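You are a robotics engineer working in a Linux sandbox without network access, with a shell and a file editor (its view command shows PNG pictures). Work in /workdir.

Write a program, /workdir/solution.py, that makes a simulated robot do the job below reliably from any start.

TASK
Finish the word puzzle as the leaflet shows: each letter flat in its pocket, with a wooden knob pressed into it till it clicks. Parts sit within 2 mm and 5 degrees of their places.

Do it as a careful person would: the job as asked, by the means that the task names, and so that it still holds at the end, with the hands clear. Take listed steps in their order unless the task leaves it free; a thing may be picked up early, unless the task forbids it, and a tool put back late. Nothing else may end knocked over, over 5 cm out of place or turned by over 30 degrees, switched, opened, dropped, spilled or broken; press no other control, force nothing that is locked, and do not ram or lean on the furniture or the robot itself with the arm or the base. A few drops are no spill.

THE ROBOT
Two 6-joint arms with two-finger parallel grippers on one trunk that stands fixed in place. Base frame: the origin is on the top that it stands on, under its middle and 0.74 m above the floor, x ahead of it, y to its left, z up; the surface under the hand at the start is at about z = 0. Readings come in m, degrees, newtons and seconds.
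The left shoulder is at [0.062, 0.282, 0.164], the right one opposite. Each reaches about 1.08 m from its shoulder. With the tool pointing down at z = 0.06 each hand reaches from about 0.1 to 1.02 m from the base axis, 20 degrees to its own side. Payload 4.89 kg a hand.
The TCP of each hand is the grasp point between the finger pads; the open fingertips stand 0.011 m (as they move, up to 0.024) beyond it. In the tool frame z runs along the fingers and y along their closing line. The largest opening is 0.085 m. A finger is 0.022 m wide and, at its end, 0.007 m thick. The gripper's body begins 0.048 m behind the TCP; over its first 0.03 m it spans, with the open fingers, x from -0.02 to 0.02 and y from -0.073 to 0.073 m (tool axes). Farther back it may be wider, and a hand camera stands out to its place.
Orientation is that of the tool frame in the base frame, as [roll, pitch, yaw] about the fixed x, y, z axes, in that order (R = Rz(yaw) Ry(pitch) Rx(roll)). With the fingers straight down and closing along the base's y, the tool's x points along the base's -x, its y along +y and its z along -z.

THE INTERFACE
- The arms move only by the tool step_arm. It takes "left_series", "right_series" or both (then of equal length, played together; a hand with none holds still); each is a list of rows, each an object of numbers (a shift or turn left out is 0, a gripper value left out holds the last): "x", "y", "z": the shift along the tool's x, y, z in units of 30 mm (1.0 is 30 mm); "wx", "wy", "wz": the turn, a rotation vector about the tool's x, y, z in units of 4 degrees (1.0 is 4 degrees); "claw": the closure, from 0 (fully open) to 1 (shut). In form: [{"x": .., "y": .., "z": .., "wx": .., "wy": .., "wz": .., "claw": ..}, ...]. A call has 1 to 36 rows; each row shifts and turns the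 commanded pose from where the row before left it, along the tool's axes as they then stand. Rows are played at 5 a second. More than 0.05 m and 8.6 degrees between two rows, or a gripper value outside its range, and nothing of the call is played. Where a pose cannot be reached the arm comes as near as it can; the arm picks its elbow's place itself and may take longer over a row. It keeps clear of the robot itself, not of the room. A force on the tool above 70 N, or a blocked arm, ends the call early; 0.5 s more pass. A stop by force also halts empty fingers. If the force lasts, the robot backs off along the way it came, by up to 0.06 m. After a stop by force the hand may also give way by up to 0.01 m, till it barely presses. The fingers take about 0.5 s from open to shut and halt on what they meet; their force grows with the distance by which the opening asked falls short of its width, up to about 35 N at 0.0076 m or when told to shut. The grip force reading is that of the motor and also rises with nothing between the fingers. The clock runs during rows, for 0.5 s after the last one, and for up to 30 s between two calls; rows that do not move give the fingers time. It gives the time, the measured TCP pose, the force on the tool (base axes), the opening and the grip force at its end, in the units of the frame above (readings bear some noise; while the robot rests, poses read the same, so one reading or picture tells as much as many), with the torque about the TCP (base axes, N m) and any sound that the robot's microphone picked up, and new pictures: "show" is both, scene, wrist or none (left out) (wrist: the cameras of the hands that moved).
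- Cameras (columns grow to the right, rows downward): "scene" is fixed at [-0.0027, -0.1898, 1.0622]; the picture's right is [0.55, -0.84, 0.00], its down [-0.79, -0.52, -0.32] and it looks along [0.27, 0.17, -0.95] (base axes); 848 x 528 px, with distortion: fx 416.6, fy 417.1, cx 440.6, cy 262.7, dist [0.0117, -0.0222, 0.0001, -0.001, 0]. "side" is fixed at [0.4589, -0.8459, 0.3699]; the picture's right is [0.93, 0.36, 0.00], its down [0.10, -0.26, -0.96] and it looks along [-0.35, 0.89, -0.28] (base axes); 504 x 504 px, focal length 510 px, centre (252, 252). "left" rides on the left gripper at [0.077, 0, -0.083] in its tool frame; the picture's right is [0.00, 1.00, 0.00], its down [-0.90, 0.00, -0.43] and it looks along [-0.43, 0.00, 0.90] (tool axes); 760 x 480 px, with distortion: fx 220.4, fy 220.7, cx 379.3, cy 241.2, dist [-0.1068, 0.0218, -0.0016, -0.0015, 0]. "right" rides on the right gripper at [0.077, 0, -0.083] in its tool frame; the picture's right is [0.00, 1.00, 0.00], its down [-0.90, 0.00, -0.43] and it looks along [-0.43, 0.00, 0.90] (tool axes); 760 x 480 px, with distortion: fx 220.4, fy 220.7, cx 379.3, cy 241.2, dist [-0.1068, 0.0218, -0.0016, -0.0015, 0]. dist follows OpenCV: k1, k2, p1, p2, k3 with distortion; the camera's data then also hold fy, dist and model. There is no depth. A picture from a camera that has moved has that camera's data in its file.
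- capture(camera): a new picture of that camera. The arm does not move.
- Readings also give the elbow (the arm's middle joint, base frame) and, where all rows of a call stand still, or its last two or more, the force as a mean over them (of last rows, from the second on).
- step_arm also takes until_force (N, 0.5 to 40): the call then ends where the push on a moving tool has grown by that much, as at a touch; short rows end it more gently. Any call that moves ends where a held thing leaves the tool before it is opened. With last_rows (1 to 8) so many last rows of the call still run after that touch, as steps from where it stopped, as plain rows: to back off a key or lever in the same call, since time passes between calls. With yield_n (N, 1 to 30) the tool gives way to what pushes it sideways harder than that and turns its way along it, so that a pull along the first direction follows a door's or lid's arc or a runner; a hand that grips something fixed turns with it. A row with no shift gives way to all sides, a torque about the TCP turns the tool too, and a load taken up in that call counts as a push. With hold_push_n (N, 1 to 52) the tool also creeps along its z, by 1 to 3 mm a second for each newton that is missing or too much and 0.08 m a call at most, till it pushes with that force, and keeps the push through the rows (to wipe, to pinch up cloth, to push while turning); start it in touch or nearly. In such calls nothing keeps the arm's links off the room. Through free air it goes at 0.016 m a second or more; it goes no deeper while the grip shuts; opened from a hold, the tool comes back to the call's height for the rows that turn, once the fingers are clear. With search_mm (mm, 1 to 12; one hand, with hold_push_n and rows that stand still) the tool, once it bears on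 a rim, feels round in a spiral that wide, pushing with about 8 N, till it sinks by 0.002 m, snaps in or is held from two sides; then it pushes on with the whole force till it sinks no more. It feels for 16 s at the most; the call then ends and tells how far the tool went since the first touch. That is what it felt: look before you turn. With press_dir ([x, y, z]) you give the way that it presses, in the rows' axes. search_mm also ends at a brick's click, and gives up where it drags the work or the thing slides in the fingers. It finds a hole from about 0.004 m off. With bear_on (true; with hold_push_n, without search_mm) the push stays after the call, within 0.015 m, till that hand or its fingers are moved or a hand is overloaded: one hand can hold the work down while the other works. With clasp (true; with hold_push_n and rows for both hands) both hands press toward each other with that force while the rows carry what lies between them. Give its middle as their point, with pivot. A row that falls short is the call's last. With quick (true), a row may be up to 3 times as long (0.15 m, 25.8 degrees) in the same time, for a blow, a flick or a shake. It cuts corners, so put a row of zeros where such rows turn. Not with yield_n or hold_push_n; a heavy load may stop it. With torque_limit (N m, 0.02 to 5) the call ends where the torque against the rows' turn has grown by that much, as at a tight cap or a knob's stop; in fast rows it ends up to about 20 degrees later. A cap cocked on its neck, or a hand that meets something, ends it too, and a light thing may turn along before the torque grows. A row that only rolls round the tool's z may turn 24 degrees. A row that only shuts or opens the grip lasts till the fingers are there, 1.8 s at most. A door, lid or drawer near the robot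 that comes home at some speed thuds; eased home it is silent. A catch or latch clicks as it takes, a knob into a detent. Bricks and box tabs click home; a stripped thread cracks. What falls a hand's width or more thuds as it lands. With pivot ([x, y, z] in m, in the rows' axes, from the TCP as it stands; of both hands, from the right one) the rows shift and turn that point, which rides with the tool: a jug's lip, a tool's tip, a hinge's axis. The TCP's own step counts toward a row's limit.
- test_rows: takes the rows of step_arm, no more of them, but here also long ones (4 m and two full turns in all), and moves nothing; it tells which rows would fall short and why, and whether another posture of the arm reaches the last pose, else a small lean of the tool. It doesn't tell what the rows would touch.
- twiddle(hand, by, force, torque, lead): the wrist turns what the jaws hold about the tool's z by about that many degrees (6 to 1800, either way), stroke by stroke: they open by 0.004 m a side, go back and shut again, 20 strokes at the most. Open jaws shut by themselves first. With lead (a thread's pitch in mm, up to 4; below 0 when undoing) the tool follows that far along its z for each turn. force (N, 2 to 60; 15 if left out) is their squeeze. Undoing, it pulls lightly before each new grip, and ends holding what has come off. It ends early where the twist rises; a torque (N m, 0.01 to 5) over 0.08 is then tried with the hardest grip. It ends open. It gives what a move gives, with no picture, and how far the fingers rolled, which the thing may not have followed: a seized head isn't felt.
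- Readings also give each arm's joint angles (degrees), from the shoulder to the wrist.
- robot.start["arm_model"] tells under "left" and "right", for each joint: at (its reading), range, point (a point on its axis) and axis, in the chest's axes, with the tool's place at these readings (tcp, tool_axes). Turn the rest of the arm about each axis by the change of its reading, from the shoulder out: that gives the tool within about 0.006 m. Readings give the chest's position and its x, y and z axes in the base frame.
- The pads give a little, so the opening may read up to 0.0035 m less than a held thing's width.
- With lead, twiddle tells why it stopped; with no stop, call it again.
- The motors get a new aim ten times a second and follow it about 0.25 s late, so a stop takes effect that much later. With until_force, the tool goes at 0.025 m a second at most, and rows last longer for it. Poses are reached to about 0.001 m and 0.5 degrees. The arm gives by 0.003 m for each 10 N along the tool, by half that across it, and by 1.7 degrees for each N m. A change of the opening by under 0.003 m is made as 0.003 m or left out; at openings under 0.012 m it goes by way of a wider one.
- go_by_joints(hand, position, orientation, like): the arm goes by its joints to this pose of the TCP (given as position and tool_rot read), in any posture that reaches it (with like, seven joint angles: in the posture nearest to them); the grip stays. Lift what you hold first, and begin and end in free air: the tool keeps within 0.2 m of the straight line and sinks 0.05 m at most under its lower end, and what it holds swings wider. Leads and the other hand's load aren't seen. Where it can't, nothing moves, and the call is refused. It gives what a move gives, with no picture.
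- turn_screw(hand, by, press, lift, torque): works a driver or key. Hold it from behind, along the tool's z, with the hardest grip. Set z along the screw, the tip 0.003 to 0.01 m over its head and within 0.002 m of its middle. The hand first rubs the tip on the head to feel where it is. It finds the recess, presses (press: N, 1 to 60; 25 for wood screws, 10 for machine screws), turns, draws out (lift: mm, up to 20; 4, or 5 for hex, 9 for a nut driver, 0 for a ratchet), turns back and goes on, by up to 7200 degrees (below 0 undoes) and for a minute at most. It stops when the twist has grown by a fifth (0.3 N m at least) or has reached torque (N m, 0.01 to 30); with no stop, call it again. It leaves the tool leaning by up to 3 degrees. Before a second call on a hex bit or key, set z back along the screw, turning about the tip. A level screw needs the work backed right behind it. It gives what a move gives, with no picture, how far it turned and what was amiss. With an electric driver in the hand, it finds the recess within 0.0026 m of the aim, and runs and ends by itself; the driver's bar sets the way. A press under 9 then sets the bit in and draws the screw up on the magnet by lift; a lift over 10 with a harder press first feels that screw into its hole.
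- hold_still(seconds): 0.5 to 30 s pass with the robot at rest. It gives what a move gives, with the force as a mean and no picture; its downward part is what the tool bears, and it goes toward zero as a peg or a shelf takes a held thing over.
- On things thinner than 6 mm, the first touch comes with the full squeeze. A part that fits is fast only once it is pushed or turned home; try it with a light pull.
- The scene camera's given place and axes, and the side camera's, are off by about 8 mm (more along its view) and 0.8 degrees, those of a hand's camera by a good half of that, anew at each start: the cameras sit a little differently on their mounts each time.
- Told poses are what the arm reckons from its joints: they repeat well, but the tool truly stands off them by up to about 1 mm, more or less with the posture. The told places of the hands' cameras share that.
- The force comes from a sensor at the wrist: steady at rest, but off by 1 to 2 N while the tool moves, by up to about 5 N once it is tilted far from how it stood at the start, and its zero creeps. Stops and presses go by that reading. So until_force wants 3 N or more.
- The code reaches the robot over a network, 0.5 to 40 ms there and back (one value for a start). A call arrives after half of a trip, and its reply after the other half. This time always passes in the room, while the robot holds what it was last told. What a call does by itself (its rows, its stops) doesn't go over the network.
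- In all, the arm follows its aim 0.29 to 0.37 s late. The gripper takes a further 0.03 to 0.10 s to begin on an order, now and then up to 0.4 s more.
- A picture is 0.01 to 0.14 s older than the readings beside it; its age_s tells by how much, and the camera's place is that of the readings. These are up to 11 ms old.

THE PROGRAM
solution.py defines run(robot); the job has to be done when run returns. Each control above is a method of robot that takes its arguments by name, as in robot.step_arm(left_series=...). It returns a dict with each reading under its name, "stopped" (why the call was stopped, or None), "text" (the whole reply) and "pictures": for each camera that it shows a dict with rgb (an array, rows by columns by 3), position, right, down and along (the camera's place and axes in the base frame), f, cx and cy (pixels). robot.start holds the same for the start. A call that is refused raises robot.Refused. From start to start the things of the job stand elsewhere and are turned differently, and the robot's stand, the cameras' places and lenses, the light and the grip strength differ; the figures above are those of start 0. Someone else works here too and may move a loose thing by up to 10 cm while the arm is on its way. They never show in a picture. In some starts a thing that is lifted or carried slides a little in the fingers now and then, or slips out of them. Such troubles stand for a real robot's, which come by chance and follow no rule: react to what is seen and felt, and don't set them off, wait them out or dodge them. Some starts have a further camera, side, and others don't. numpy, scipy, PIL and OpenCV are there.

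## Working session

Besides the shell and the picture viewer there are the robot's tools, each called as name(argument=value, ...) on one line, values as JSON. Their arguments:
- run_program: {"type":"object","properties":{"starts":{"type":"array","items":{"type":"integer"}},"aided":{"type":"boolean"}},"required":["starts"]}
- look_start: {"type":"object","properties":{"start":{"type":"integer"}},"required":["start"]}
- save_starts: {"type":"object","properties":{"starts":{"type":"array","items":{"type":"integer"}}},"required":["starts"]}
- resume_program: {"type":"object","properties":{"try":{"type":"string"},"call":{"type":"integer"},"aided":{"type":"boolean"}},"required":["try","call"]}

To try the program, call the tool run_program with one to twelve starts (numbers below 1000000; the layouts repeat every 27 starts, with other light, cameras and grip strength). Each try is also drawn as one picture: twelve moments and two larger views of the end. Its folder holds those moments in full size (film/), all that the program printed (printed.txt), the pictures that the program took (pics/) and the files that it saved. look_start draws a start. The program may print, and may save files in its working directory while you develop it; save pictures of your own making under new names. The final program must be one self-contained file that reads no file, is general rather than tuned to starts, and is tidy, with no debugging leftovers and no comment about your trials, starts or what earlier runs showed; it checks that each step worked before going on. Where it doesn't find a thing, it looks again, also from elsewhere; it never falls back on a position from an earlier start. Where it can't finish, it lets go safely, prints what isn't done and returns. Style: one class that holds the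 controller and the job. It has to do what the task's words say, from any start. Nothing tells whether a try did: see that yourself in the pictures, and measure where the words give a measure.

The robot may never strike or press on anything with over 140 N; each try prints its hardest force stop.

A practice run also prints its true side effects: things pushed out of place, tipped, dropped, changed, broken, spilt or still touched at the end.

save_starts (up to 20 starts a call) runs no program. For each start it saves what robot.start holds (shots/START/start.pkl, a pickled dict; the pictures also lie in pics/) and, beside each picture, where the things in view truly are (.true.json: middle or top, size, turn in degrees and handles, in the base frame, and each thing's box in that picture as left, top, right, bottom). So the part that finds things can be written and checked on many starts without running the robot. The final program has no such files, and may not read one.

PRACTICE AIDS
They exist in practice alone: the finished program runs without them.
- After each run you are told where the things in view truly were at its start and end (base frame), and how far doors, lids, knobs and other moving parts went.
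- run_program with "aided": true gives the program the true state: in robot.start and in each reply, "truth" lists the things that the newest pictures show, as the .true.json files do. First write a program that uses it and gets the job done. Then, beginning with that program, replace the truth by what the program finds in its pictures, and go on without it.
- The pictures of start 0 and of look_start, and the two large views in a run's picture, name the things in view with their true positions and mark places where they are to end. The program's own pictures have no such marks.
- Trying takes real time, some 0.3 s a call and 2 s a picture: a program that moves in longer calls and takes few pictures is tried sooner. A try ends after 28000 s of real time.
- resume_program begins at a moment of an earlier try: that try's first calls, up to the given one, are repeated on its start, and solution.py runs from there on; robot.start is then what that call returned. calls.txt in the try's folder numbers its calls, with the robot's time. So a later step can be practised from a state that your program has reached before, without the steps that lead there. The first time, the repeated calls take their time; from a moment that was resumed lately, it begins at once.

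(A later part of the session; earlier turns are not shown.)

```bash
cd /workdir && sed -n 250,460p src/f_job.py; cat src/dev_log.py
```

```text
        self.set_opening(min(max(self.held.grip.opening, self.width() + 4 * MM), FULL_OPENING))
        self.held, self.load = None, np.empty((0, 3))
        self.rise()

    def set_down(self, tool):
        self.hover_over(tool)
        self.lower(shifted(tool, -4 * MM * UP))
        self.let_go()
        self.setbacks = 0

    def aim_home(self, goal):
        """The tool pose that brings the held thing to a pose given in the board's axes, measured from right above."""
        self.hover_over(self.camera.board @ goal @ inverse(self.held.pose))
        self.follow_board([self.table_view(self.look_in_hand())])
        tool = self.camera.board @ goal @ inverse(self.held.pose)
        if room(self.hand, shifted(tool, 6 * MM * UP)[None], self.held.grip.opening, self.solids(self.held.thing))[0] < -2 * MM:
            raise RuntimeError("a part sits badly in the fingers")
        return tool

    def lay_in(self, letter):
        """Lowers the held letter into its pocket, and lets go only if it has gone in."""
        for x, y in ((0, 0), (0, 0), (0, 1.4), (0, -1.4), (1.4, 0), (-1.4, 0)):
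            tool = self.aim_home(POCKET[letter.name] @ frame(vec(x, y, 0) * MM))
            self.approach(tool, 0.011)
            if self.lower(shifted(tool, -2 * MM * UP)) < 5.7 * MM:
                return self.let_go()
            self.rise()
        self.suspect_knob(middle(part(letter.name, self.camera.board @ POCKET[letter.name])), 0.5)
        raise RuntimeError(f"the {letter.name} does not go into its pocket")

    def stand_in(self, letter, goal):
        """Feels for the hole with the held knob's peg, which goes deeper there than beside it, and leaves it standing."""
        tool = self.aim_home(inverse(self.camera.board) @ goal)
        letter.seated = False
        beside = shifted(tool, 6.5 * MM * letter.pose[:3, 1])
        self.approach(beside, 6 * MM)
        level = self.lower(shifted(beside, -5 * MM * UP)) - 5 * MM
        if abs(level) > 4 * MM:
            raise RuntimeError(f"the peg does not touch the {letter.name} where it should")
        for offset in carried(frame(0 * UP, yaw(tool)), PECKS):
            self.check_grip()
            over = shifted(tool, offset + (level + 2.5 * MM) * UP)
            self.play([shifted(self.tool(), 2.5 * MM * UP), over])
            self.settle(over)
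            if self.lower(shifted(over, -7.5 * MM * UP)) < 4.2 * MM:
                self.send([{}] * 5, hold_push_n=8, press_dir=(-self.tool()[2, :3]).tolist())
                self.aim[self.hand] = self.tool()
                return self.let_go()
        raise RuntimeError(f"the peg does not find the hole of the {letter.name}")

    def press(self, knob, letter):
        """Presses a standing knob home with the shut fingertips, which draw its head over the hole and rock it if it jams."""
        hole = hole_of(letter)
        tools = tool_frame(vec(*place(knob.pose)[:2], hole[2] + PEG_ROOT + HEAD_TOP), np.arange(0, 360, 15))
        tools = tools @ frame(-fingertip(0.0) * UP)
        tools = tools[room(self.hand, tools, 0.0, self.solids(knob)) > 0]
        self.opening[self.hand], knob.fresh = 0.0, False
        number = self.go_to_any(shifted(tools, HOVER * UP), np.zeros(len(tools)))
        if number is None:
            raise RuntimeError("there is no room to press a knob")
        deepest = shifted(tools[number], -3 * MM * UP)
        self.approach(tools[number], 0.011)
        if self.lower(deepest) < MM:
            raise RuntimeError(f"there is no knob in the {letter.name}")
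        for force in PRESS_FORCES:
            rocking = hole + 2 * MM * heading(np.arange(0, 361 * (force > 25), 30))
            path = np.r_[np.linspace(place(self.tool()), hole, 4), rocking, [hole] * 5]
            rows = [{"x": x, "y": y} for x, y, _ in (np.diff(path, axis=0) * [1, 1, 0] @ self.tool()[:3, :3] / 0.03).tolist()]
            if self.send(rows, hold_push_n=force)["stopped"] or self.clicked:
                break
        self.aim[self.hand] = self.tool()
        self.play([shifted(self.tool(), (force * 0.3 + 4) * MM * UP)])
        proud = self.lower(shifted(self.tool(), (place(deepest) - place(self.tool()))[2] * UP)) - 3 * MM
        self.rise()
        if proud > (2.5 if self.clicked else 1.2) * MM:
            raise RuntimeError(f"the knob does not go home in the {letter.name}")
        self.knobs = [other for other in self.knobs if other is not knob]
        self.fixed[letter.name] = altered(knob, pose=frame(hole + PEG_ROOT * UP, 0, 90))
        self.setbacks = 0

    # ------------------------------------------------------------ the job

    def put_aside(self, thing):
        """Lays a thing on bare table; where the hand cannot take it, sees to it that it can be taken."""
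        others = self.solids(thing)
        way = self.way_aside(self.hand, thing, others)
        rolling = thing.name == "knob" and not self.perched(thing) and drag(self.hand, thing, others)
        if rolling and (way is None or way[0].cost > 8 or self.setbacks % 4 == 3) and solid_gap(place(thing.pose), others) < 0.025:
            return self.roll_clear(thing, *rolling)
        if way:
            self.take(thing, way[0])
            return self.set_down(way[1] @ inverse(way[0].held))
        if self.hand == "right" and self.way_aside("left", thing, others):
            return self.hand_over(thing)
        loose = [other for other in [*self.knobs, *self.flats.values()] if other is not thing and other.name != "block"
                 and other.rank == 1 and not other.seated and length(middle(other) - middle(thing)) < 0.08]
        for other in sorted(loose, key=lambda other: length(middle(other) - middle(thing))):
            if self.way_aside(self.hand, other, self.solids(other)):
                return self.put_aside(other)
        thing.fresh = False
        raise RuntimeError("no grip can be had on a part")

    def hand_over(self, thing):
        """Has the left hand bring a thing to where the right one can take it."""
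        board, centre = self.camera.board, middle(thing)
        self.take_turn("left")
        if self.camera.board is None:
            self.calibrate(board)
        if self.camera.board is None:
            raise RuntimeError("the left camera does not make out the board")
        thing.fresh = False
        self.inspect(centre)
        alike = [other for other in self.things() if other.name == thing.name and other.fresh]
        if alike:
            self.put_aside(min(alike, key=lambda other: length(middle(other) - centre)))

    def next_thing(self, letter):
        """What has to be dealt with next for a letter to lie in its pocket with a knob in it; None if it is lost."""
        def promise(knob):
            trouble = sum(length(middle(knob) - spot) < 0.02 for spot in self.troubles)
            return knob.rank + 9 * stands_in(knob, letter) + (length(middle(knob) - middle(letter)) < 0.05) - 0.3 * trouble

        if letter.seated:
            return max(self.knobs, default=None, key=lambda knob: promise(knob) + 0.5 * knob.fresh)
        pocket = middle(part(letter.name, self.camera.board @ POCKET[letter.name]))
        in_the_way = [knob for knob in self.knobs if self.perched(knob) and not stands_in(knob, letter) and promise(knob) > -0.3
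                      and min(length(middle(knob) - middle(letter)) + 0.04, length(middle(knob) - pocket)) < 0.1]
        return letter if not letter.fresh and self.in_pocket(letter) else (in_the_way + [letter])[0]

    def step(self, name):
        """Takes one step toward a letter's lying in its pocket with a knob pressed into it."""
        self.take_turn("right")
        letter = self.flats.get(name)
        thing = letter and self.next_thing(letter)
        if thing is None:
            return self.scan(self.wide_views(again=True))
        self.focus = middle(thing)
        if not thing.fresh:
            return self.inspect(self.focus)
        if thing.name == "knob" and stands_in(thing, letter):
            return self.press(thing, letter)
        ready = thing is letter or (letter.seated and not self.perched(thing))
        way = ready and self.setbacks % 4 != 3 and self.way_home(thing, self.solids(thing))
        if not way:
            return self.put_aside(thing)
        self.take(thing, way[0])
        return self.lay_in(letter) if thing is letter else self.stand_in(letter, way[1])

    def look_over(self):
        """Checks that the finished letters still lie in their pockets; those that don't are to be done again."""
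        views = self.close_views(place(self.camera.board), height=0.19)
        for name in WORD:
            pose = fit(views, SHAPES[name], self.camera.board @ POCKET[name], NEAR_FLAT)
            if agreement(views, SHAPES[name], pose) < 0.6:
                self.knobs.append(self.fixed.pop(name))
                self.flats[name].seated = False

    def recover(self):
        """After a setback: puts back what the hand holds, and clears the hand from the table."""
        self.setbacks += 1
        self.troubles.append(self.focus)
        if self.held is not None:
            self.send([{}] * 2)
            source = self.held.source
            if self.gripping() and length(place(self.tool()) - place(source)) > 3 * MM:
                self.rise()
                self.travel(joints_for(self.hand, shifted(source, HOVER * UP)))
                self.lower(shifted(self.tool(), (place(source) - place(self.tool()))[2] * UP))
            self.let_go()
        self.rise()

    def work(self):
        for hand in MIRROR:
            self.hand = hand
            self.rise(0.33)
            if hand == "right":
                self.travel(DRAWN_IN)
        self.take_turn("right")
        self.survey()
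        for _ in range(MOST_STEPS):
            name = self.to_do[0]
            try:
                self.step(name)
            except RuntimeError as setback:
                print(f"Setback at the {name}: {setback}.")
                self.recover()
            if not self.to_do:
                self.look_over()
            if not self.to_do:
                return
            if self.setbacks > MOST_SETBACKS:
                break
        raise RuntimeError("there were too many setbacks")

    def run(self):
        try:
            self.work()
        except (RuntimeError, self.robot.Refused) as trouble:
            self.recover()
            print(f"Not finished, as {trouble}. Still to do: {', '.join(self.to_do)}.")
        self.rise(0.15)


def run(robot):
    WordPuzzle(robot).run()


import pickle,builtins,time,traceback,sys
_log=open('log.txt','w')
def print(*a): builtins.print(*a,file=_log,flush=True)
np.set_printoptions(precision=1,suppress=True,linewidth=200)
COL=dict(P='red l',L='yellow l',A='green l',Y='blue l',knob='wooden knob',block='block')
def _d(name,pose): return f"{name}({place(pose)[0]*1e3:.1f},{place(pose)[1]*1e3:.1f},{place(pose)[2]*1e3:.1f} y{yaw(pose):.1f} d{dip_of(pose):.1f}"+(f" r{np.degrees(np.arcsin(pose[2,1])):.1f})" if name!='knob' else ')')
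_agreement=agreement
class Dev(WordPuzzle):
    n=0; truth=None; depth=0
    def err(self,name,pose):
        if not self.truth: return ''
        c=carried(pose,np.array([[dict(P=.0149,L=.01385,knob=.009).get(name,0),0,0 if name=='knob' else .0055]]))[0]
        T=[t for t in self.truth if COL[name] in t['name'] and (name=='block' or 'block' not in t['name'])]
        if not T: return '[no truth]'
        t=min(T,key=lambda t:length(c-t['centre']))
        return f"[err {(c-t['centre'])*1e3} tyaw {t['yaw']} tilt {t['tilt']}]"
    def picture(self):
        cap=self.robot.capture; box={}
        class R:
            def capture(s,**k): box['o']=cap(**k); return box['o']
        rob,self.robot=self.robot,R()
        try: v=super().picture()
        finally: self.robot=rob
        o=box['o']; self.truth=o.get('truth') or None
        pic=dict(o['pictures'][self.hand]); pic['rgb']=cv2.imencode('.png',pic['rgb'])[1]
        pickle.dump(dict(pic=pic,tool=self.tool(),w=self.width(),hand=self.hand,tag=sys._getframe(1).f_code.co_name,truth=self.truth,q=self.joints(),camera=self.camera,cameras=self.cameras,flats=self.flats,knobs=self.knobs,fixed=self.fixed,furniture=self.furniture,held=self.held),open(f'v_{self.n:03d}.pkl','wb')); self.n+=1
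        return v
    def send(self,rows,**k):
        r=super().send(rows,**k); st=r['stopped'] or ''
        if st or r.get('heard') or 'hold_push_n' in k:
            print('    send',*[f'{a}={b}' for a,b in k.items() if a!='press_dir'],'|','touch' if 'as much as was asked' in st else st[:90],'|',r.get('heard') or '',place(self.tool())*1e3,'w%.1f'%(self.width()*1e3),np.array(r.get(self.hand+'_mean force',r[self.hand+'_wrist_force'])))
        return r
    def roll_clear(self,knob,tool,stroke):
        print('ROLL',_d('knob',knob.pose),stroke*1e3,f'v{self.n}'); super().roll_clear(knob,tool,stroke)
    def play(self,path,*a,**k):
        r=super().play(path,*a,**k)
        if not r and not self.readings['stopped']: print('    ASTRAY',to_twist(inverse(path[-1])@self.tool())*[1e3,1e3,1e3,1,1,1],self.joints())
        return r
    def travel(self,goal):
        r=super().travel(goal)
        if not r: print('    travel failed',goal)
        return r
    def calibrate(self,board):
        v=super().calibrate(board); b=self.camera.board
        print('calibrate',self.hand,len(v),b is not None and _d('B',b),to_twist(self.camera.correction)*[1e3,1e3,1e3,1,1,1]); return v
    def scan(self,views):
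        super().scan(views)
        print('scan',len(views),*[_d(t.name,t.pose) for t in self.flats.values()],*[f"k{middle(k)*1e3}{k.rank:.2f}" for k in self.knobs],'furn',*[place(b.pose)*100 for b in self.furniture])
    def inspect(self,c):
        n=self.n; old=list(self.knobs); super().inspect(c)
        print(f"inspect {c*1e3} v{n}-{self.n-1} t{self.readings['time_s']}")
        for t in self.things():
            if t.fresh or (t.name=='knob' and not any(t is o for o in old) and not any(t is o for o in self.fixed.values())): print('   ',_d(t.name,t.pose),'seated' if getattr(t,'seated',0) else '',self.err(t.name,t.pose))
    def take(self,thing,grip):
        print('take',self.hand,_d(thing.name,thing.pose),f"az{yaw(grip.tool):.0f} lean{-dip_of(grip.tool):.0f} w{grip.width*1e3:.1f} open{grip.opening*1e3:.1f} cost{grip.cost:.1f} v{self.n}")
        super().take(thing,grip); print('    holds w%.1f'%(self.width()*1e3),to_twist(inverse(grip.held)@self.held.pose)*[1e3,1e3,1e3,1,1,1])
    def lower(self,goal):
        r=super().lower(goal); print('    lower short %.1f'%(r*1e3),sys._getframe(1).f_code.co_name); return r
    def look_in_hand(self):
        p=self.held.pose
        try: return super().look_in_hand()
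        finally: print(f'    in hand v{self.n-1} w{self.width()*1e3:.1f}',to_twist(inverse(p)@self.held.pose)*[1e3,1e3,1e3,1,1,1],_d(self.held.thing.name,self.held.thing.pose),self.err(self.held.thing.name,self.held.thing.pose))
    def aim_home(self,goal):
        b=self.camera.board; t=super().aim_home(goal); print('    board',to_twist(inverse(b)@self.camera.board)[[0,1,5]]*[1e3,1e3,1],f"az{yaw(t):.0f} lean{-dip_of(t):.0f}",place(t)*1e3); return t
    def press(self,knob,letter):
        print('press',letter.name); super().press(knob,letter); print('PRESSED',letter.name,self.clicked,self.readings['time_s'])
    def resume(self):
        self.recover() if self.held else 0; self.setbacks=0; self.survey=self.rise=lambda *a:0; t=self.travel; self.travel=lambda g:0; tt=self.take_turn
        def take_turn(h): self.hand=_S['hand']; del self.rise,self.travel,self.take_turn
        self.take_turn=take_turn; self.work()
def agreement(views,shape,pose):
    a=_agreement(views,shape,pose); f=sys._getframe(1).f_code.co_name
    if f in('come_down_to','look_in_hand','calibrate','look_over'): builtins.print(f' <{f[:4]} {a:.2f}>',file=_log,end='')
    return a
def run(robot):
    c=Dev(robot); t=time.process_time()
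    try: c.run()
    except Exception: print(traceback.format_exc()); builtins.print('CRASH',traceback.format_exc()[-300:])
    builtins.print('done',''.join(c.fixed),'t',c.readings['time_s'],'pics',c.n,'cpu %.0f'%(time.process_time()-t))
```

```bash
cd /workdir && cat src/b_shapes.py; cat lg.sh sm.sh lv.py
```

```text
# ---------------------------------------------------------------- the puzzle's parts

WORD = "PLAY"
LETTER_THICKNESS = 11 * MM
STROKE_RADIUS = 7.75 * MM
HOLE_RADIUS = 2.85 * MM
POCKET_RADIUS = 8.75 * MM
POCKET_FLOOR = 5 * MM
BOARD_TOP = 11.2 * MM
BOARD_HALF = np.array([0.145, 0.055])
BLOCK_HALF = np.array([0.095, 0.022, 0.0086])
BOX_HALVES = np.array([[0.065, 0.095, 0.0275], [0.075, 0.1, 0.05]])
LEAFLET_HALF = np.array([0.152, 0.21, 0.04])
LEAFLET_SLOPE = 60.0
BOWL = np.radians(np.linspace(90, -90, 13))
STROKES = {"P": [[(0, -24.75), (0, 24.75), *vec(12.7 + 17.1 * np.cos(BOWL), 7.9 + 16.85 * np.sin(BOWL)), (0, -9)]],
           "L": [[(0, 24.75), (0, -24.75), (27.7, -24.75)]],
           "A": [[(-20.85, -24.75), (0, 24.75), (20.85, -24.75)], [(-16.3, -14), (16.3, -14)]],
           "Y": [[(-17.85, 24.75), (0, -2.2), (17.85, 24.75)], [(0, -2.2), (0, -24.75)]]}
STROKES = {name: [np.array(line) * MM for line in lines] for name, lines in STROKES.items()}
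POCKET = {name: frame(vec(x * MM, 0, POCKET_FLOOR)) for name, x in zip(WORD, (-112.9, -48.85, 32.15, 96.1))}
HOLE = {name: vec(0, y * MM, LETTER_THICKNESS) for name, y in zip(WORD, (-5.9, -8.0, 14.1, -0.15))}

# A knob's origin is the middle of its head and its x points to the peg: (x, radius) of head, neck and peg.
KNOB_PROFILE = [np.array(rings) * MM for rings in (
    [(-5.35, 4.7), (-3.3, 6.95), (-1.3, 7.8), (2, 7.9), (3.5, 7.4), (5.5, 6.4)],
    [(5.5, 6.28), (17.4, 6.25)], [(17.4, 3.2), (22, 3.05), (23.7, 1.8)])]
HEAD_RADIUS = 7.5 * MM
PEG_TIP = 23 * MM
PEG_ROOT = 17.2 * MM
HEAD_TOP = 5 * MM
LYING_DIP = 7.0
KNOB_RINGS = [np.concatenate([vec(x, *(r * heading(np.arange(0, 360, 15))[:, :2].T)) for x, r in rings])
              for rings in KNOB_PROFILE]
KNOB_POINTS = np.concatenate([vec(x, *(r * heading(np.arange(0, 360, 30))[:, :2].T)) for x, r in np.array(
    [(-5, 4.4), (-3, 6.7), (-1, 7.4), (2, 7.4), (5, 6), (9, 5.8), (13, 5.8), (17, 5.7), (20, 2.7), (23, 2.2)]) * MM])


def stroke_outline(lines, radius, filled=False):
    """Closed outlines (n, 3) round strokes: anticlockwise outside, clockwise in holes."""
    pixel, middle = 0.1 * MM, np.array([1600, 700])
    canvas = np.zeros(2 * middle[::-1], np.uint8)
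    cv2.polylines(canvas, [np.round(line / pixel + middle).astype(np.int32) for line in lines], False, 1)
    body = cv2.distanceTransform(1 - canvas, cv2.DIST_L2, cv2.DIST_MASK_PRECISE) <= radius / pixel + 0.5
    loops = cv2.findContours(body.astype(np.uint8), cv2.RETR_EXTERNAL if filled else cv2.RETR_LIST,
                             cv2.CHAIN_APPROX_NONE)[0]
    return [vec(*((loop[::-15, 0] - middle) * pixel).T, 0) for loop in loops]


def slab_outline(half, corner):
    return stroke_outline([np.array([[1, 1], [-1, 1], [-1, -1], [1, -1], [1, 1]]) * (half - corner)], corner, True)


def stencil(loops, angle, step, margin=0.0):
    """Outlines, turned by an angle and filled, as a grid of that step."""
    size = 2 * int((max(length(loop).max() for loop in loops) + margin) / step) + 5
    canvas = np.zeros((4 * size, 4 * size), np.float32)
    cv2.fillPoly(canvas, [np.round(carried(frame(0.0 * UP, angle), loop)[:, 1::-1] * 4 / step + 2 * size - 0.5)
                          .astype(np.int32) for loop in loops], 1)
    return cv2.resize(canvas, (size, size), interpolation=cv2.INTER_AREA)


def flat_shape(colour, loops, top, wall=0.0, edged=np.s_[:]):
    """A flat thing: the outlines of its top face, its height, and how far its colour goes down its walls.

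    Only the edged outlines are looked for in pictures.
    """
    inside = (cv2.resize(stencil(loops, 0, MM, 0.06), None, fx=3, fy=3) > 0.5).astype(np.uint8)
    return Record(colour=colour, loops=loops, top=top, wall=wall, lifted=False, points=np.concatenate(loops[edged]),
                  along=np.concatenate([unit(np.roll(loop, -1, 0) - np.roll(loop, 1, 0)) for loop in loops[edged]]),
                  distance=signed_distance(inside)[1::3, 1::3] * MM / 3)


def board_shape():
    pockets = [stroke_outline(STROKES[name], POCKET_RADIUS, True)[0][::-1] + place(POCKET[name]) * [1, 1, 0]
               for name in WORD]
    stars = [(corner + 5.5 * heading(np.arange(0, 360, 30))) * MM for corner in grid([-134, 134], [-43, 43], [0])]
    return flat_shape("wood", slab_outline(BOARD_HALF, 12.5 * MM) + pockets + stars, BOARD_TOP, edged=np.s_[:-4])


def letter_shape(name):
    hole = HOLE[name] * [1, 1, 0] + HOLE_RADIUS * heading(np.arange(360, 0, -30))
    return flat_shape(name, stroke_outline(STROKES[name], STROKE_RADIUS) + [hole], LETTER_THICKNESS)


SHAPES = {name: letter_shape(name) for name in WORD}
SHAPES["knob"] = Record(colour="wood", loops=None)
SHAPES["block"] = flat_shape("brown", slab_outline(BLOCK_HALF[:2], 4 * MM), 2 * BLOCK_HALF[2], 2 * BLOCK_HALF[2])
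SHAPES["board"] = board_shape()
SHAPES["base"] = flat_shape("wood", slab_outline(BOARD_HALF, 12.5 * MM), POCKET_FLOOR)
SHAPES["stops"] = flat_shape("grey", [slab_outline(np.array(half) * MM, MM)[0] + vec(*middle, 0) * side * MM for side in (-1, 1)
                                      for middle, half in (((0, 62), (35, 6)), ((152, 0), (6, 25)))], 9 * MM)


def flat_solid(name, pose):
    shape = SHAPES[name]
    return solid(pose @ frame(shape.top / 2 * UP), [*np.abs(shape.points[:, :2]).max(0), shape.top / 2], shape=shape)


def knob_solids(pose):
    return [solid(pose @ frame(vec(x, 0, 0) * MM), vec(half, 0, 0) * MM, radius * MM)
            for x, half, radius in ((0.5, 0.5, 7.5), (9, 4, 6.2), (19, 2, 3))]


def part(name, pose, rank=1.0):
    """A thing on the table. Its rank is below 1 till it has been seen closely; it is fresh till a hand has worked."""
    return Record(name=name, pose=pose, rank=rank, fresh=False, seated=False)


def solids_of(thing):
    return knob_solids(thing.pose) if thing.name == "knob" else [flat_solid(thing.name, thing.pose)]


def points_of(name):
    """Points over a thing's surface, in its own axes."""
    if name == "knob":
        return KNOB_POINTS
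    return (SHAPES[name].points[::2, None] + [0 * UP, SHAPES[name].top * UP]).reshape(-1, 3)


def middle(thing):
    return carried(thing.pose, points_of(thing.name)).mean(0)


def hole_of(letter):
    return carried(letter.pose, HOLE[letter.name][None])[0]


def stands_in(knob, letter):
    peg = carried(knob.pose, vec([PEG_TIP], 0, 0))[0]
    return dip_of(knob.pose) > 55 and length((peg - hole_of(letter))[:2]) < 4 * MM


def rested(pose, solids):
    """A lying knob, let down on what is under it."""
    poses = frame(place(pose) * [1, 1, 0], yaw(pose), np.arange(-38, 45, 3))
    points = carried(poses, KNOB_POINTS)
    lift = (ground(points, solids, 1.2 * MM) - points[..., 2]).max(1)
    best = np.argmin(lift + 6 * MM * poses[:, 2, 0])
    return shifted(poses[best], lift[best] * UP)


def contour(shape, pose, eye):
    """Points on a thing's contour as seen from an eye, and the outward normals square to the lines of sight.

    The walls of a lifted thing may be as bright as its top, so the edges over those in view are left out.
    """
    eye = carried(inverse(pose), eye[None])[0]
    if shape.loops is None:
        points, along = knob_contour(eye)
    else:
        facing = dot(np.cross(shape.along, UP), eye - shape.points) > 0
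        points, along = shape.points + (shape.top - shape.wall * facing)[:, None] * UP, shape.along
        if shape.lifted:
            points, along = points[~facing], along[~facing]
    return carried(pose, points), unit(np.cross(along, eye - points)) @ pose[:3, :3].T


def knob_contour(eye):
    """Points and tangents round the hulls of head, neck and peg, without those that another of them covers."""
    sight = frame(eye, azimuth_of(eye), -np.degrees(np.arcsin(unit(eye)[2])))

    def flattened(points):
        local = (points - eye) @ sight[:3, :3]
        return (local[:, 1:] * length(eye) / MM / -local[:, :1]).astype(np.float32)

    corners = [rings[cv2.convexHull(flattened(rings), returnPoints=False)[:, 0]] for rings in KNOB_RINGS]
    points, along = [], []
    for hull in corners:
        loop = np.r_[hull, hull[:1]]
        run = np.r_[0, np.cumsum(length(np.diff(flattened(loop), axis=0)))]
        marks = vec(*(np.interp(np.arange(0, run[-1], 1.2), run, column) for column in loop.T))
        free = np.ones(len(marks), bool)
        for other in (flattened(other) for other in corners if other is not hull):
            edges, offsets = np.roll(other, -1, 0) - other, flattened(marks)[:, None] - other
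            free &= (dot(offsets[..., ::-1] * [1, -1], unit(edges)) < -0.3).any(1)
        points.append(marks[free])
        along.append(unit(np.roll(marks, -1, 0) - np.roll(marks, 1, 0))[free])
    return np.concatenate(points), np.concatenate(along)
#!/bin/bash
# brief log: lg.sh RUN
grep -v -e "| touch |" -e "seated \[err" -e "^    holds" -e "^    board" /workdir/runs/$1/log.txt | sed -e 's/tyaw [-0-9.]* //' -e 's/stopped in row [0-9]* (\(right\|left\) hand): //' -e 's/; the commanded pose[^|]*//' -e 's/  */ /g' | uniq | cut -c1-${2:-170}
#!/bin/bash
# sm.sh RUNNUMBER: setbacks per start
for d in /workdir/runs/$1_*; do f=$d/log.txt; echo "== ${d##*_}: takes $(grep -c '^take' $f) rolls $(grep -c ROLL $f) left $(grep -c 'take left' $f) noclick $(grep -c 'PRESSED . False' $f) drops $(grep -c 'left the tool' $f) scans $(grep -c '^scan' $f) tf $(grep -c 'travel failed' $f) pecks $(grep -c 'short.*stand_in' $f) lay $(grep -c 'short.*lay_in' $f)"; grep -o 'Setback.*' $f | sed 's/Setback at the//' | uniq -c; done
# view saved pictures of a dev run: lv.py RUN n [n..]
import sys,pickle,cv2,numpy as np
src=''.join(open(f'/workdir/src/{p}.py').read() for p in ('a_geom','b_shapes','c_camera','d_find','d_grips','e_motion','f_job'))
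exec(compile(src,'src','exec'))
from mont import mont
np.set_printoptions(precision=2,suppress=True,linewidth=200)
def load(run,n,camera=None,hand_only=False):
    d=pickle.load(open(f'/workdir/runs/{run}/v_{n:03d}.pkl','rb'))
    if d['pic']['rgb'].ndim<3: d['pic']['rgb']=cv2.imdecode(d['pic']['rgb'],1)
    v=make_view(d['pic'],camera or d['camera'])
    pieces=[carried(d['tool'],p) for p in hand_pieces(d['w'])]
    if not hand_only:
        pieces+=capsule_pieces(STAND,np.s_[:])+capsule_pieces(arm_capsules(d['hand'],d['q'],FULL_OPENING),np.s_[:5])+capsule_pieces(arm_capsules(OTHER[d['hand']],PARKED,FULL_OPENING),np.s_[:5])
        pieces+=[carried(k.pose,1.15*KNOB_POINTS) for k in d['fixed'].values()]+[p for b in d['furniture'] if b.half[1]<.9 for p in solid_pieces(b)]
    v=cover(v,pieces); v.d=d
    return v
def loads(run,ns):
    V=[load(run,ns[0])]; return V+[load(run,n,V[0].camera) for n in ns[1:]]
def draw(v,items,z=1):
    im=v.d['pic']['rgb'][...,::-1].copy()
    if z!=1: im=cv2.resize(im,None,fx=z,fy=z,interpolation=cv2.INTER_CUBIC)
    for sh,pose in items:
        for u in project(v,contour(SHAPES[sh] if isinstance(sh,str) else sh,pose,place(eye_pose(v)))[0]):
            cv2.circle(im,tuple(np.round((u+.5)*z-.5).astype(int)),0 if z<3 else 1,(255,0,255),-1)
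    return im
def crop(v,im,p,r,z=1):
    u,w=((project(v,p)+.5)*z).astype(int); r*=z
    im=cv2.copyMakeBorder(im,r,r,r,r,0); u=np.clip(u,0,im.shape[1]-2*r); w=np.clip(w,0,im.shape[0]-2*r)
    return im[w:w+2*r,u:u+2*r].copy()
if __name__=='__main__':
    run=sys.argv[1]; ns=[int(a) for a in sys.argv[2:] if ',' not in a]; at=[np.array(eval(a))*1e-3 for a in sys.argv[2:] if ',' in a]
    V=loads(run,ns)
    if at:
        r=int(at[0][3]*1e3) if len(at[0])>3 else 80
        mont([crop(v,draw(v,[],3),at[0][:3],r,3) for v in V],'v/a.png',min(len(V),4),350,ns)
    else: mont([draw(v,[]) for v in V],'v/a.png',min(len(V),2),640,ns)
```

```bash
cd /workdir && ./lg.sh 022_start15 200 | head -90
```

```text
 <cali 1.00>calibrate right 5 B(263.9,110.5,-0.0 y-90.0 d-0.0 r0.0) [ 2.8 -0.1 -6.2 0.2 0.2 0.5]
scan 11 P(271.4,-137.1,-0.0 y-68.7 d-0.0 r0.0) L(481.0,177.0,-0.0 y-94.8 d-0.0 r-0.0) A(260.9,348.4,-0.0 y23.3 d-0.0 r0.0) Y(147.0,-115.6,-0.0 y34.0 d0.0 r-0.0) block(383.9,110.2,-0.0 y-90.0 d-0.0 r-0
inspect [ 277.4 -145.2 5.5] v11-13 t60.3
 P(271.6,-138.0,-0.0 y-68.1 d0.0 r-0.0) [err [-0.8 0.2 -0.5] tilt 0]
take right P(271.6,-138.0,-0.0 y-68.1 d0.0 r-0.0) az-158 lean0 w45.3 open57.3 cost0.4 v14
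 <come 0.93> lower short 0.1 take
 <look 0.98> <look 0.98> in hand v15 w45.2 [-0.5 0.1 -0. -0.3 -0.3 0.9] P(263.3,224.3,54.8 y-89.2 d-0.4 r-0.6) [err [-0.4 0.5 -0.6] tilt 1]
 lower short 2.3 lay_in
inspect [266.1 213.4 10.8] v16-18 t97.3
inspect [194.9 64.5 7. ] v19-21 t106.7
 knob(192.8,58.6,7.3 y77.1 d-23.1) [err [-1.4 0.6 0.9] tilt 103]
take right knob(192.8,58.6,7.3 y77.1 d-23.1) az167 lean0 w28.3 open40.3 cost8.6 v22
 <come 1.00> lower short -0.6 take
 send | the held thing left the tool| [188.2 68.4 39.6] w16.0 [-1. -0.9 9.8]
Setback at the P: the grip is not the one planned.
inspect [193.7 66.2 10.6] v23-25 t129.4
 knob(195.6,56.3,6.8 y74.2 d-20.8) [err [-1.1 0.4 1. ] tilt 101]
Setback at the P: no grip can be had on a part.
inspect [148.9 262.5 7. ] v26-28 t137.6
 knob(151.2,258.9,7.9 y139.2 d6.5) [err [-0.6 0.7 0.8] tilt 83]
take right knob(151.2,258.9,7.9 y139.2 d6.5) az139 lean52 w15.0 open27.0 cost4.5 v29
 <come 1.00> lower short 0.7 take
 <look 0.97> <look 0.97> in hand v30 w14.4 [-0.3 -0.8 -0. -0. 0.2 -0.8] knob(257.3,224.2,90.3 y95.3 d89.2) [err [-0.8 0.4 0.3] tilt 0]
 lower short 5.2 stand_in
 lower short 3.5 stand_in
 send hold_push_n=8 | | [240.6 218.1 49.7] w14.4 [-1.2 -1.4 6.8]
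inspect [265.9 213.3 10.5] v31-33 t185.9
 knob(256.2,222.9,37.7 y97.0 d87.4) [err [-1.8 1.3 1.8] tilt 3]
press P
 lower short 6.0 press
 send hold_push_n=8 | | [257.6 223.3 65. ] w0.0 [-1.1 -0.5 7.4]
 send hold_push_n=14 | | snap [257.8 222.9 61.6] w0.0 [-0.6 -0.2 11.8]
 lower short 2.2 press
PRESSED P True 203.7
inspect [473.5 171.4 5.5] v34-36 t212.6
 L(483.0,177.6,-0.0 y-94.6 d0.0 r0.0) [err [-1.1 -0.2 -0.5] tilt 0]
take right L(483.0,177.6,-0.0 y-94.6 d0.0 r0.0) az-5 lean0 w15.5 open27.5 cost0.8 v37
 <come 0.67> lower short 0.1 take
 <look 0.59> <look 0.48> in hand v38 w15.6 [ 0.4 0.8 -0. 0.3 0. 0.8] L(265.1,159.7,55.9 y-89.4 d-0.3 r0.3) [err [ 0.2 -0.2 -0.6] tilt 0]
 lower short 5.0 lay_in
inspect [257. 152.3 13.5] v39-41 t241.6
inspect [458.9 50.5 7. ] v42-44 t250.0
 knob(458.5,44.8,7.8 y64.5 d8.2) [err [-0.6 0.8 0.5] tilt 83]
take right knob(458.5,44.8,7.8 y64.5 d8.2) az64 lean45 w15.0 open27.0 cost4.0 v45
 <come 1.00> lower short 0.8 take
 <look 0.99> <look 0.94> in hand v46 w14.4 [ 0.3 -1.1 -0. 0. 0.1 -1.6] knob(253.4,158.1,88.3 y162.2 d88.5) [err [-0.8 0.2 0.3] tilt 1]
 lower short 5.8 stand_in
 lower short 3.4 stand_in
 send hold_push_n=8 | | [250.8 141. 50.2] w14.4 [-0.1 0.2 6.9]
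inspect [256.1 152.3 10.5] v47-49 t305.4
 knob(254.6,158.8,39.5 y16.1 d87.2) [err [-1. -0.1 1.5] tilt 3]
press L
 lower short 6.3 press
 send hold_push_n=8 | | [255.8 160. 65.3] w0.0 [-0.5 -0.6 8.3]
 send hold_push_n=14 | | [255.5 159.3 64.2] w0.0 [-0.8 -0.4 13.1]
 send hold_push_n=19 | | snap [255.2 159.5 61.6] w0.0 [-2.1 -1.2 16.7]
 ASTRAY [ 0.7 0.7 8.6 0. -0. -0. ] [ 58.7 26. 102.1 128.3 90. -31.4]
 lower short 2.2 press
PRESSED L True 330.5
inspect [197.7 63.5 9.6] v50-52 t334.9
 knob(194.9,56.1,7.4 y72.2 d-10.9) [err [-1.4 0.5 0.1] tilt 101]
Setback at the A: no grip can be had on a part.
inspect [197.3 63.6 8.9] v53-55 t340.9
 knob(195.2,56.3,7.2 y73.4 d-13.3) [err [-1.3 0.7 0.2] tilt 101]
Setback at the A: no grip can be had on a part.
inspect [197.4 63.7 9. ] v56-58 t346.8
 knob(194.9,56.1,7.9 y72.5 d-10.9) [err [-1.5 0.5 0.6] tilt 101]
Setback at the A: no grip can be had on a part.
inspect [262.6 344.4 5.5] v59-61 t357.3
 A(261.2,349.3,-0.0 y23.6 d-0.0 r0.0) [err [-0.8 0.3 -0.5] tilt 0]
take right A(261.2,349.3,-0.0 y23.6 d-0.0 r0.0) az-44 lean0 w53.9 open65.9 cost0.5 v62
 <come 0.99> lower short -0.6 take
 lower short 3.7 set_down
inspect [439.8 -90.3 5.6] v63-65 t385.3
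 A(440.6,-86.5,-0.0 y-29.8 d-0.0 r0.0) [err [-1.4 0.5 -0.5] tilt 0]
take right A(440.6,-86.5,-0.0 y-29.8 d-0.0 r0.0) az-143 lean0 w53.9 open65.9 cost0.4 v66
 <come 0.96> lower short 0.3 take
 <look 0.97> <look 0.97> in hand v67 w54.0 [ 0.2 1. -0. -0.1 0.2 -0.3] A(264.4,78.9,54.8 y-90.5 d0.1 r-0.3) [err [-0.6 0.9 0.3] tilt 0]
 lower short 2.9 lay_in
inspect [258.8 78.7 11.4] v68-70 t420.0
 knob(194.7,56.2,7.3 y70.1 d-15.7) [err [-1.3 0.4 0.7] tilt 101]
inspect [448.9 306.5 7. ] v71-73 t430.6
 knob(450.7,304.4,8.1 y103.5 d7.0) [err [-1.4 0.1 1. ] tilt 83]
take right knob(450.7,304.4,8.1 y103.5 d7.0) az104 lean52 w15.0 open27.0 cost3.1 v74
 <come 1.00> lower short -0.2 take
 <look 0.70> <look 0.71> in hand v75 w14.4 [-0. 0.2 -0. -0. 0.2 0.2] knob(276.1,78.7,88.9 y-145.5 d89.7) [err [-1. 0.7 -0.1] tilt 1]
 lower short 5.3 stand_in
 lower short 3.8 stand_in
 send hold_push_n=8 | | [277.5 94.7 50.8] w14.4 [-2.3 -1.9 7.3]
inspect [258.3 78.8 10.5] v76-78 t474.0
```

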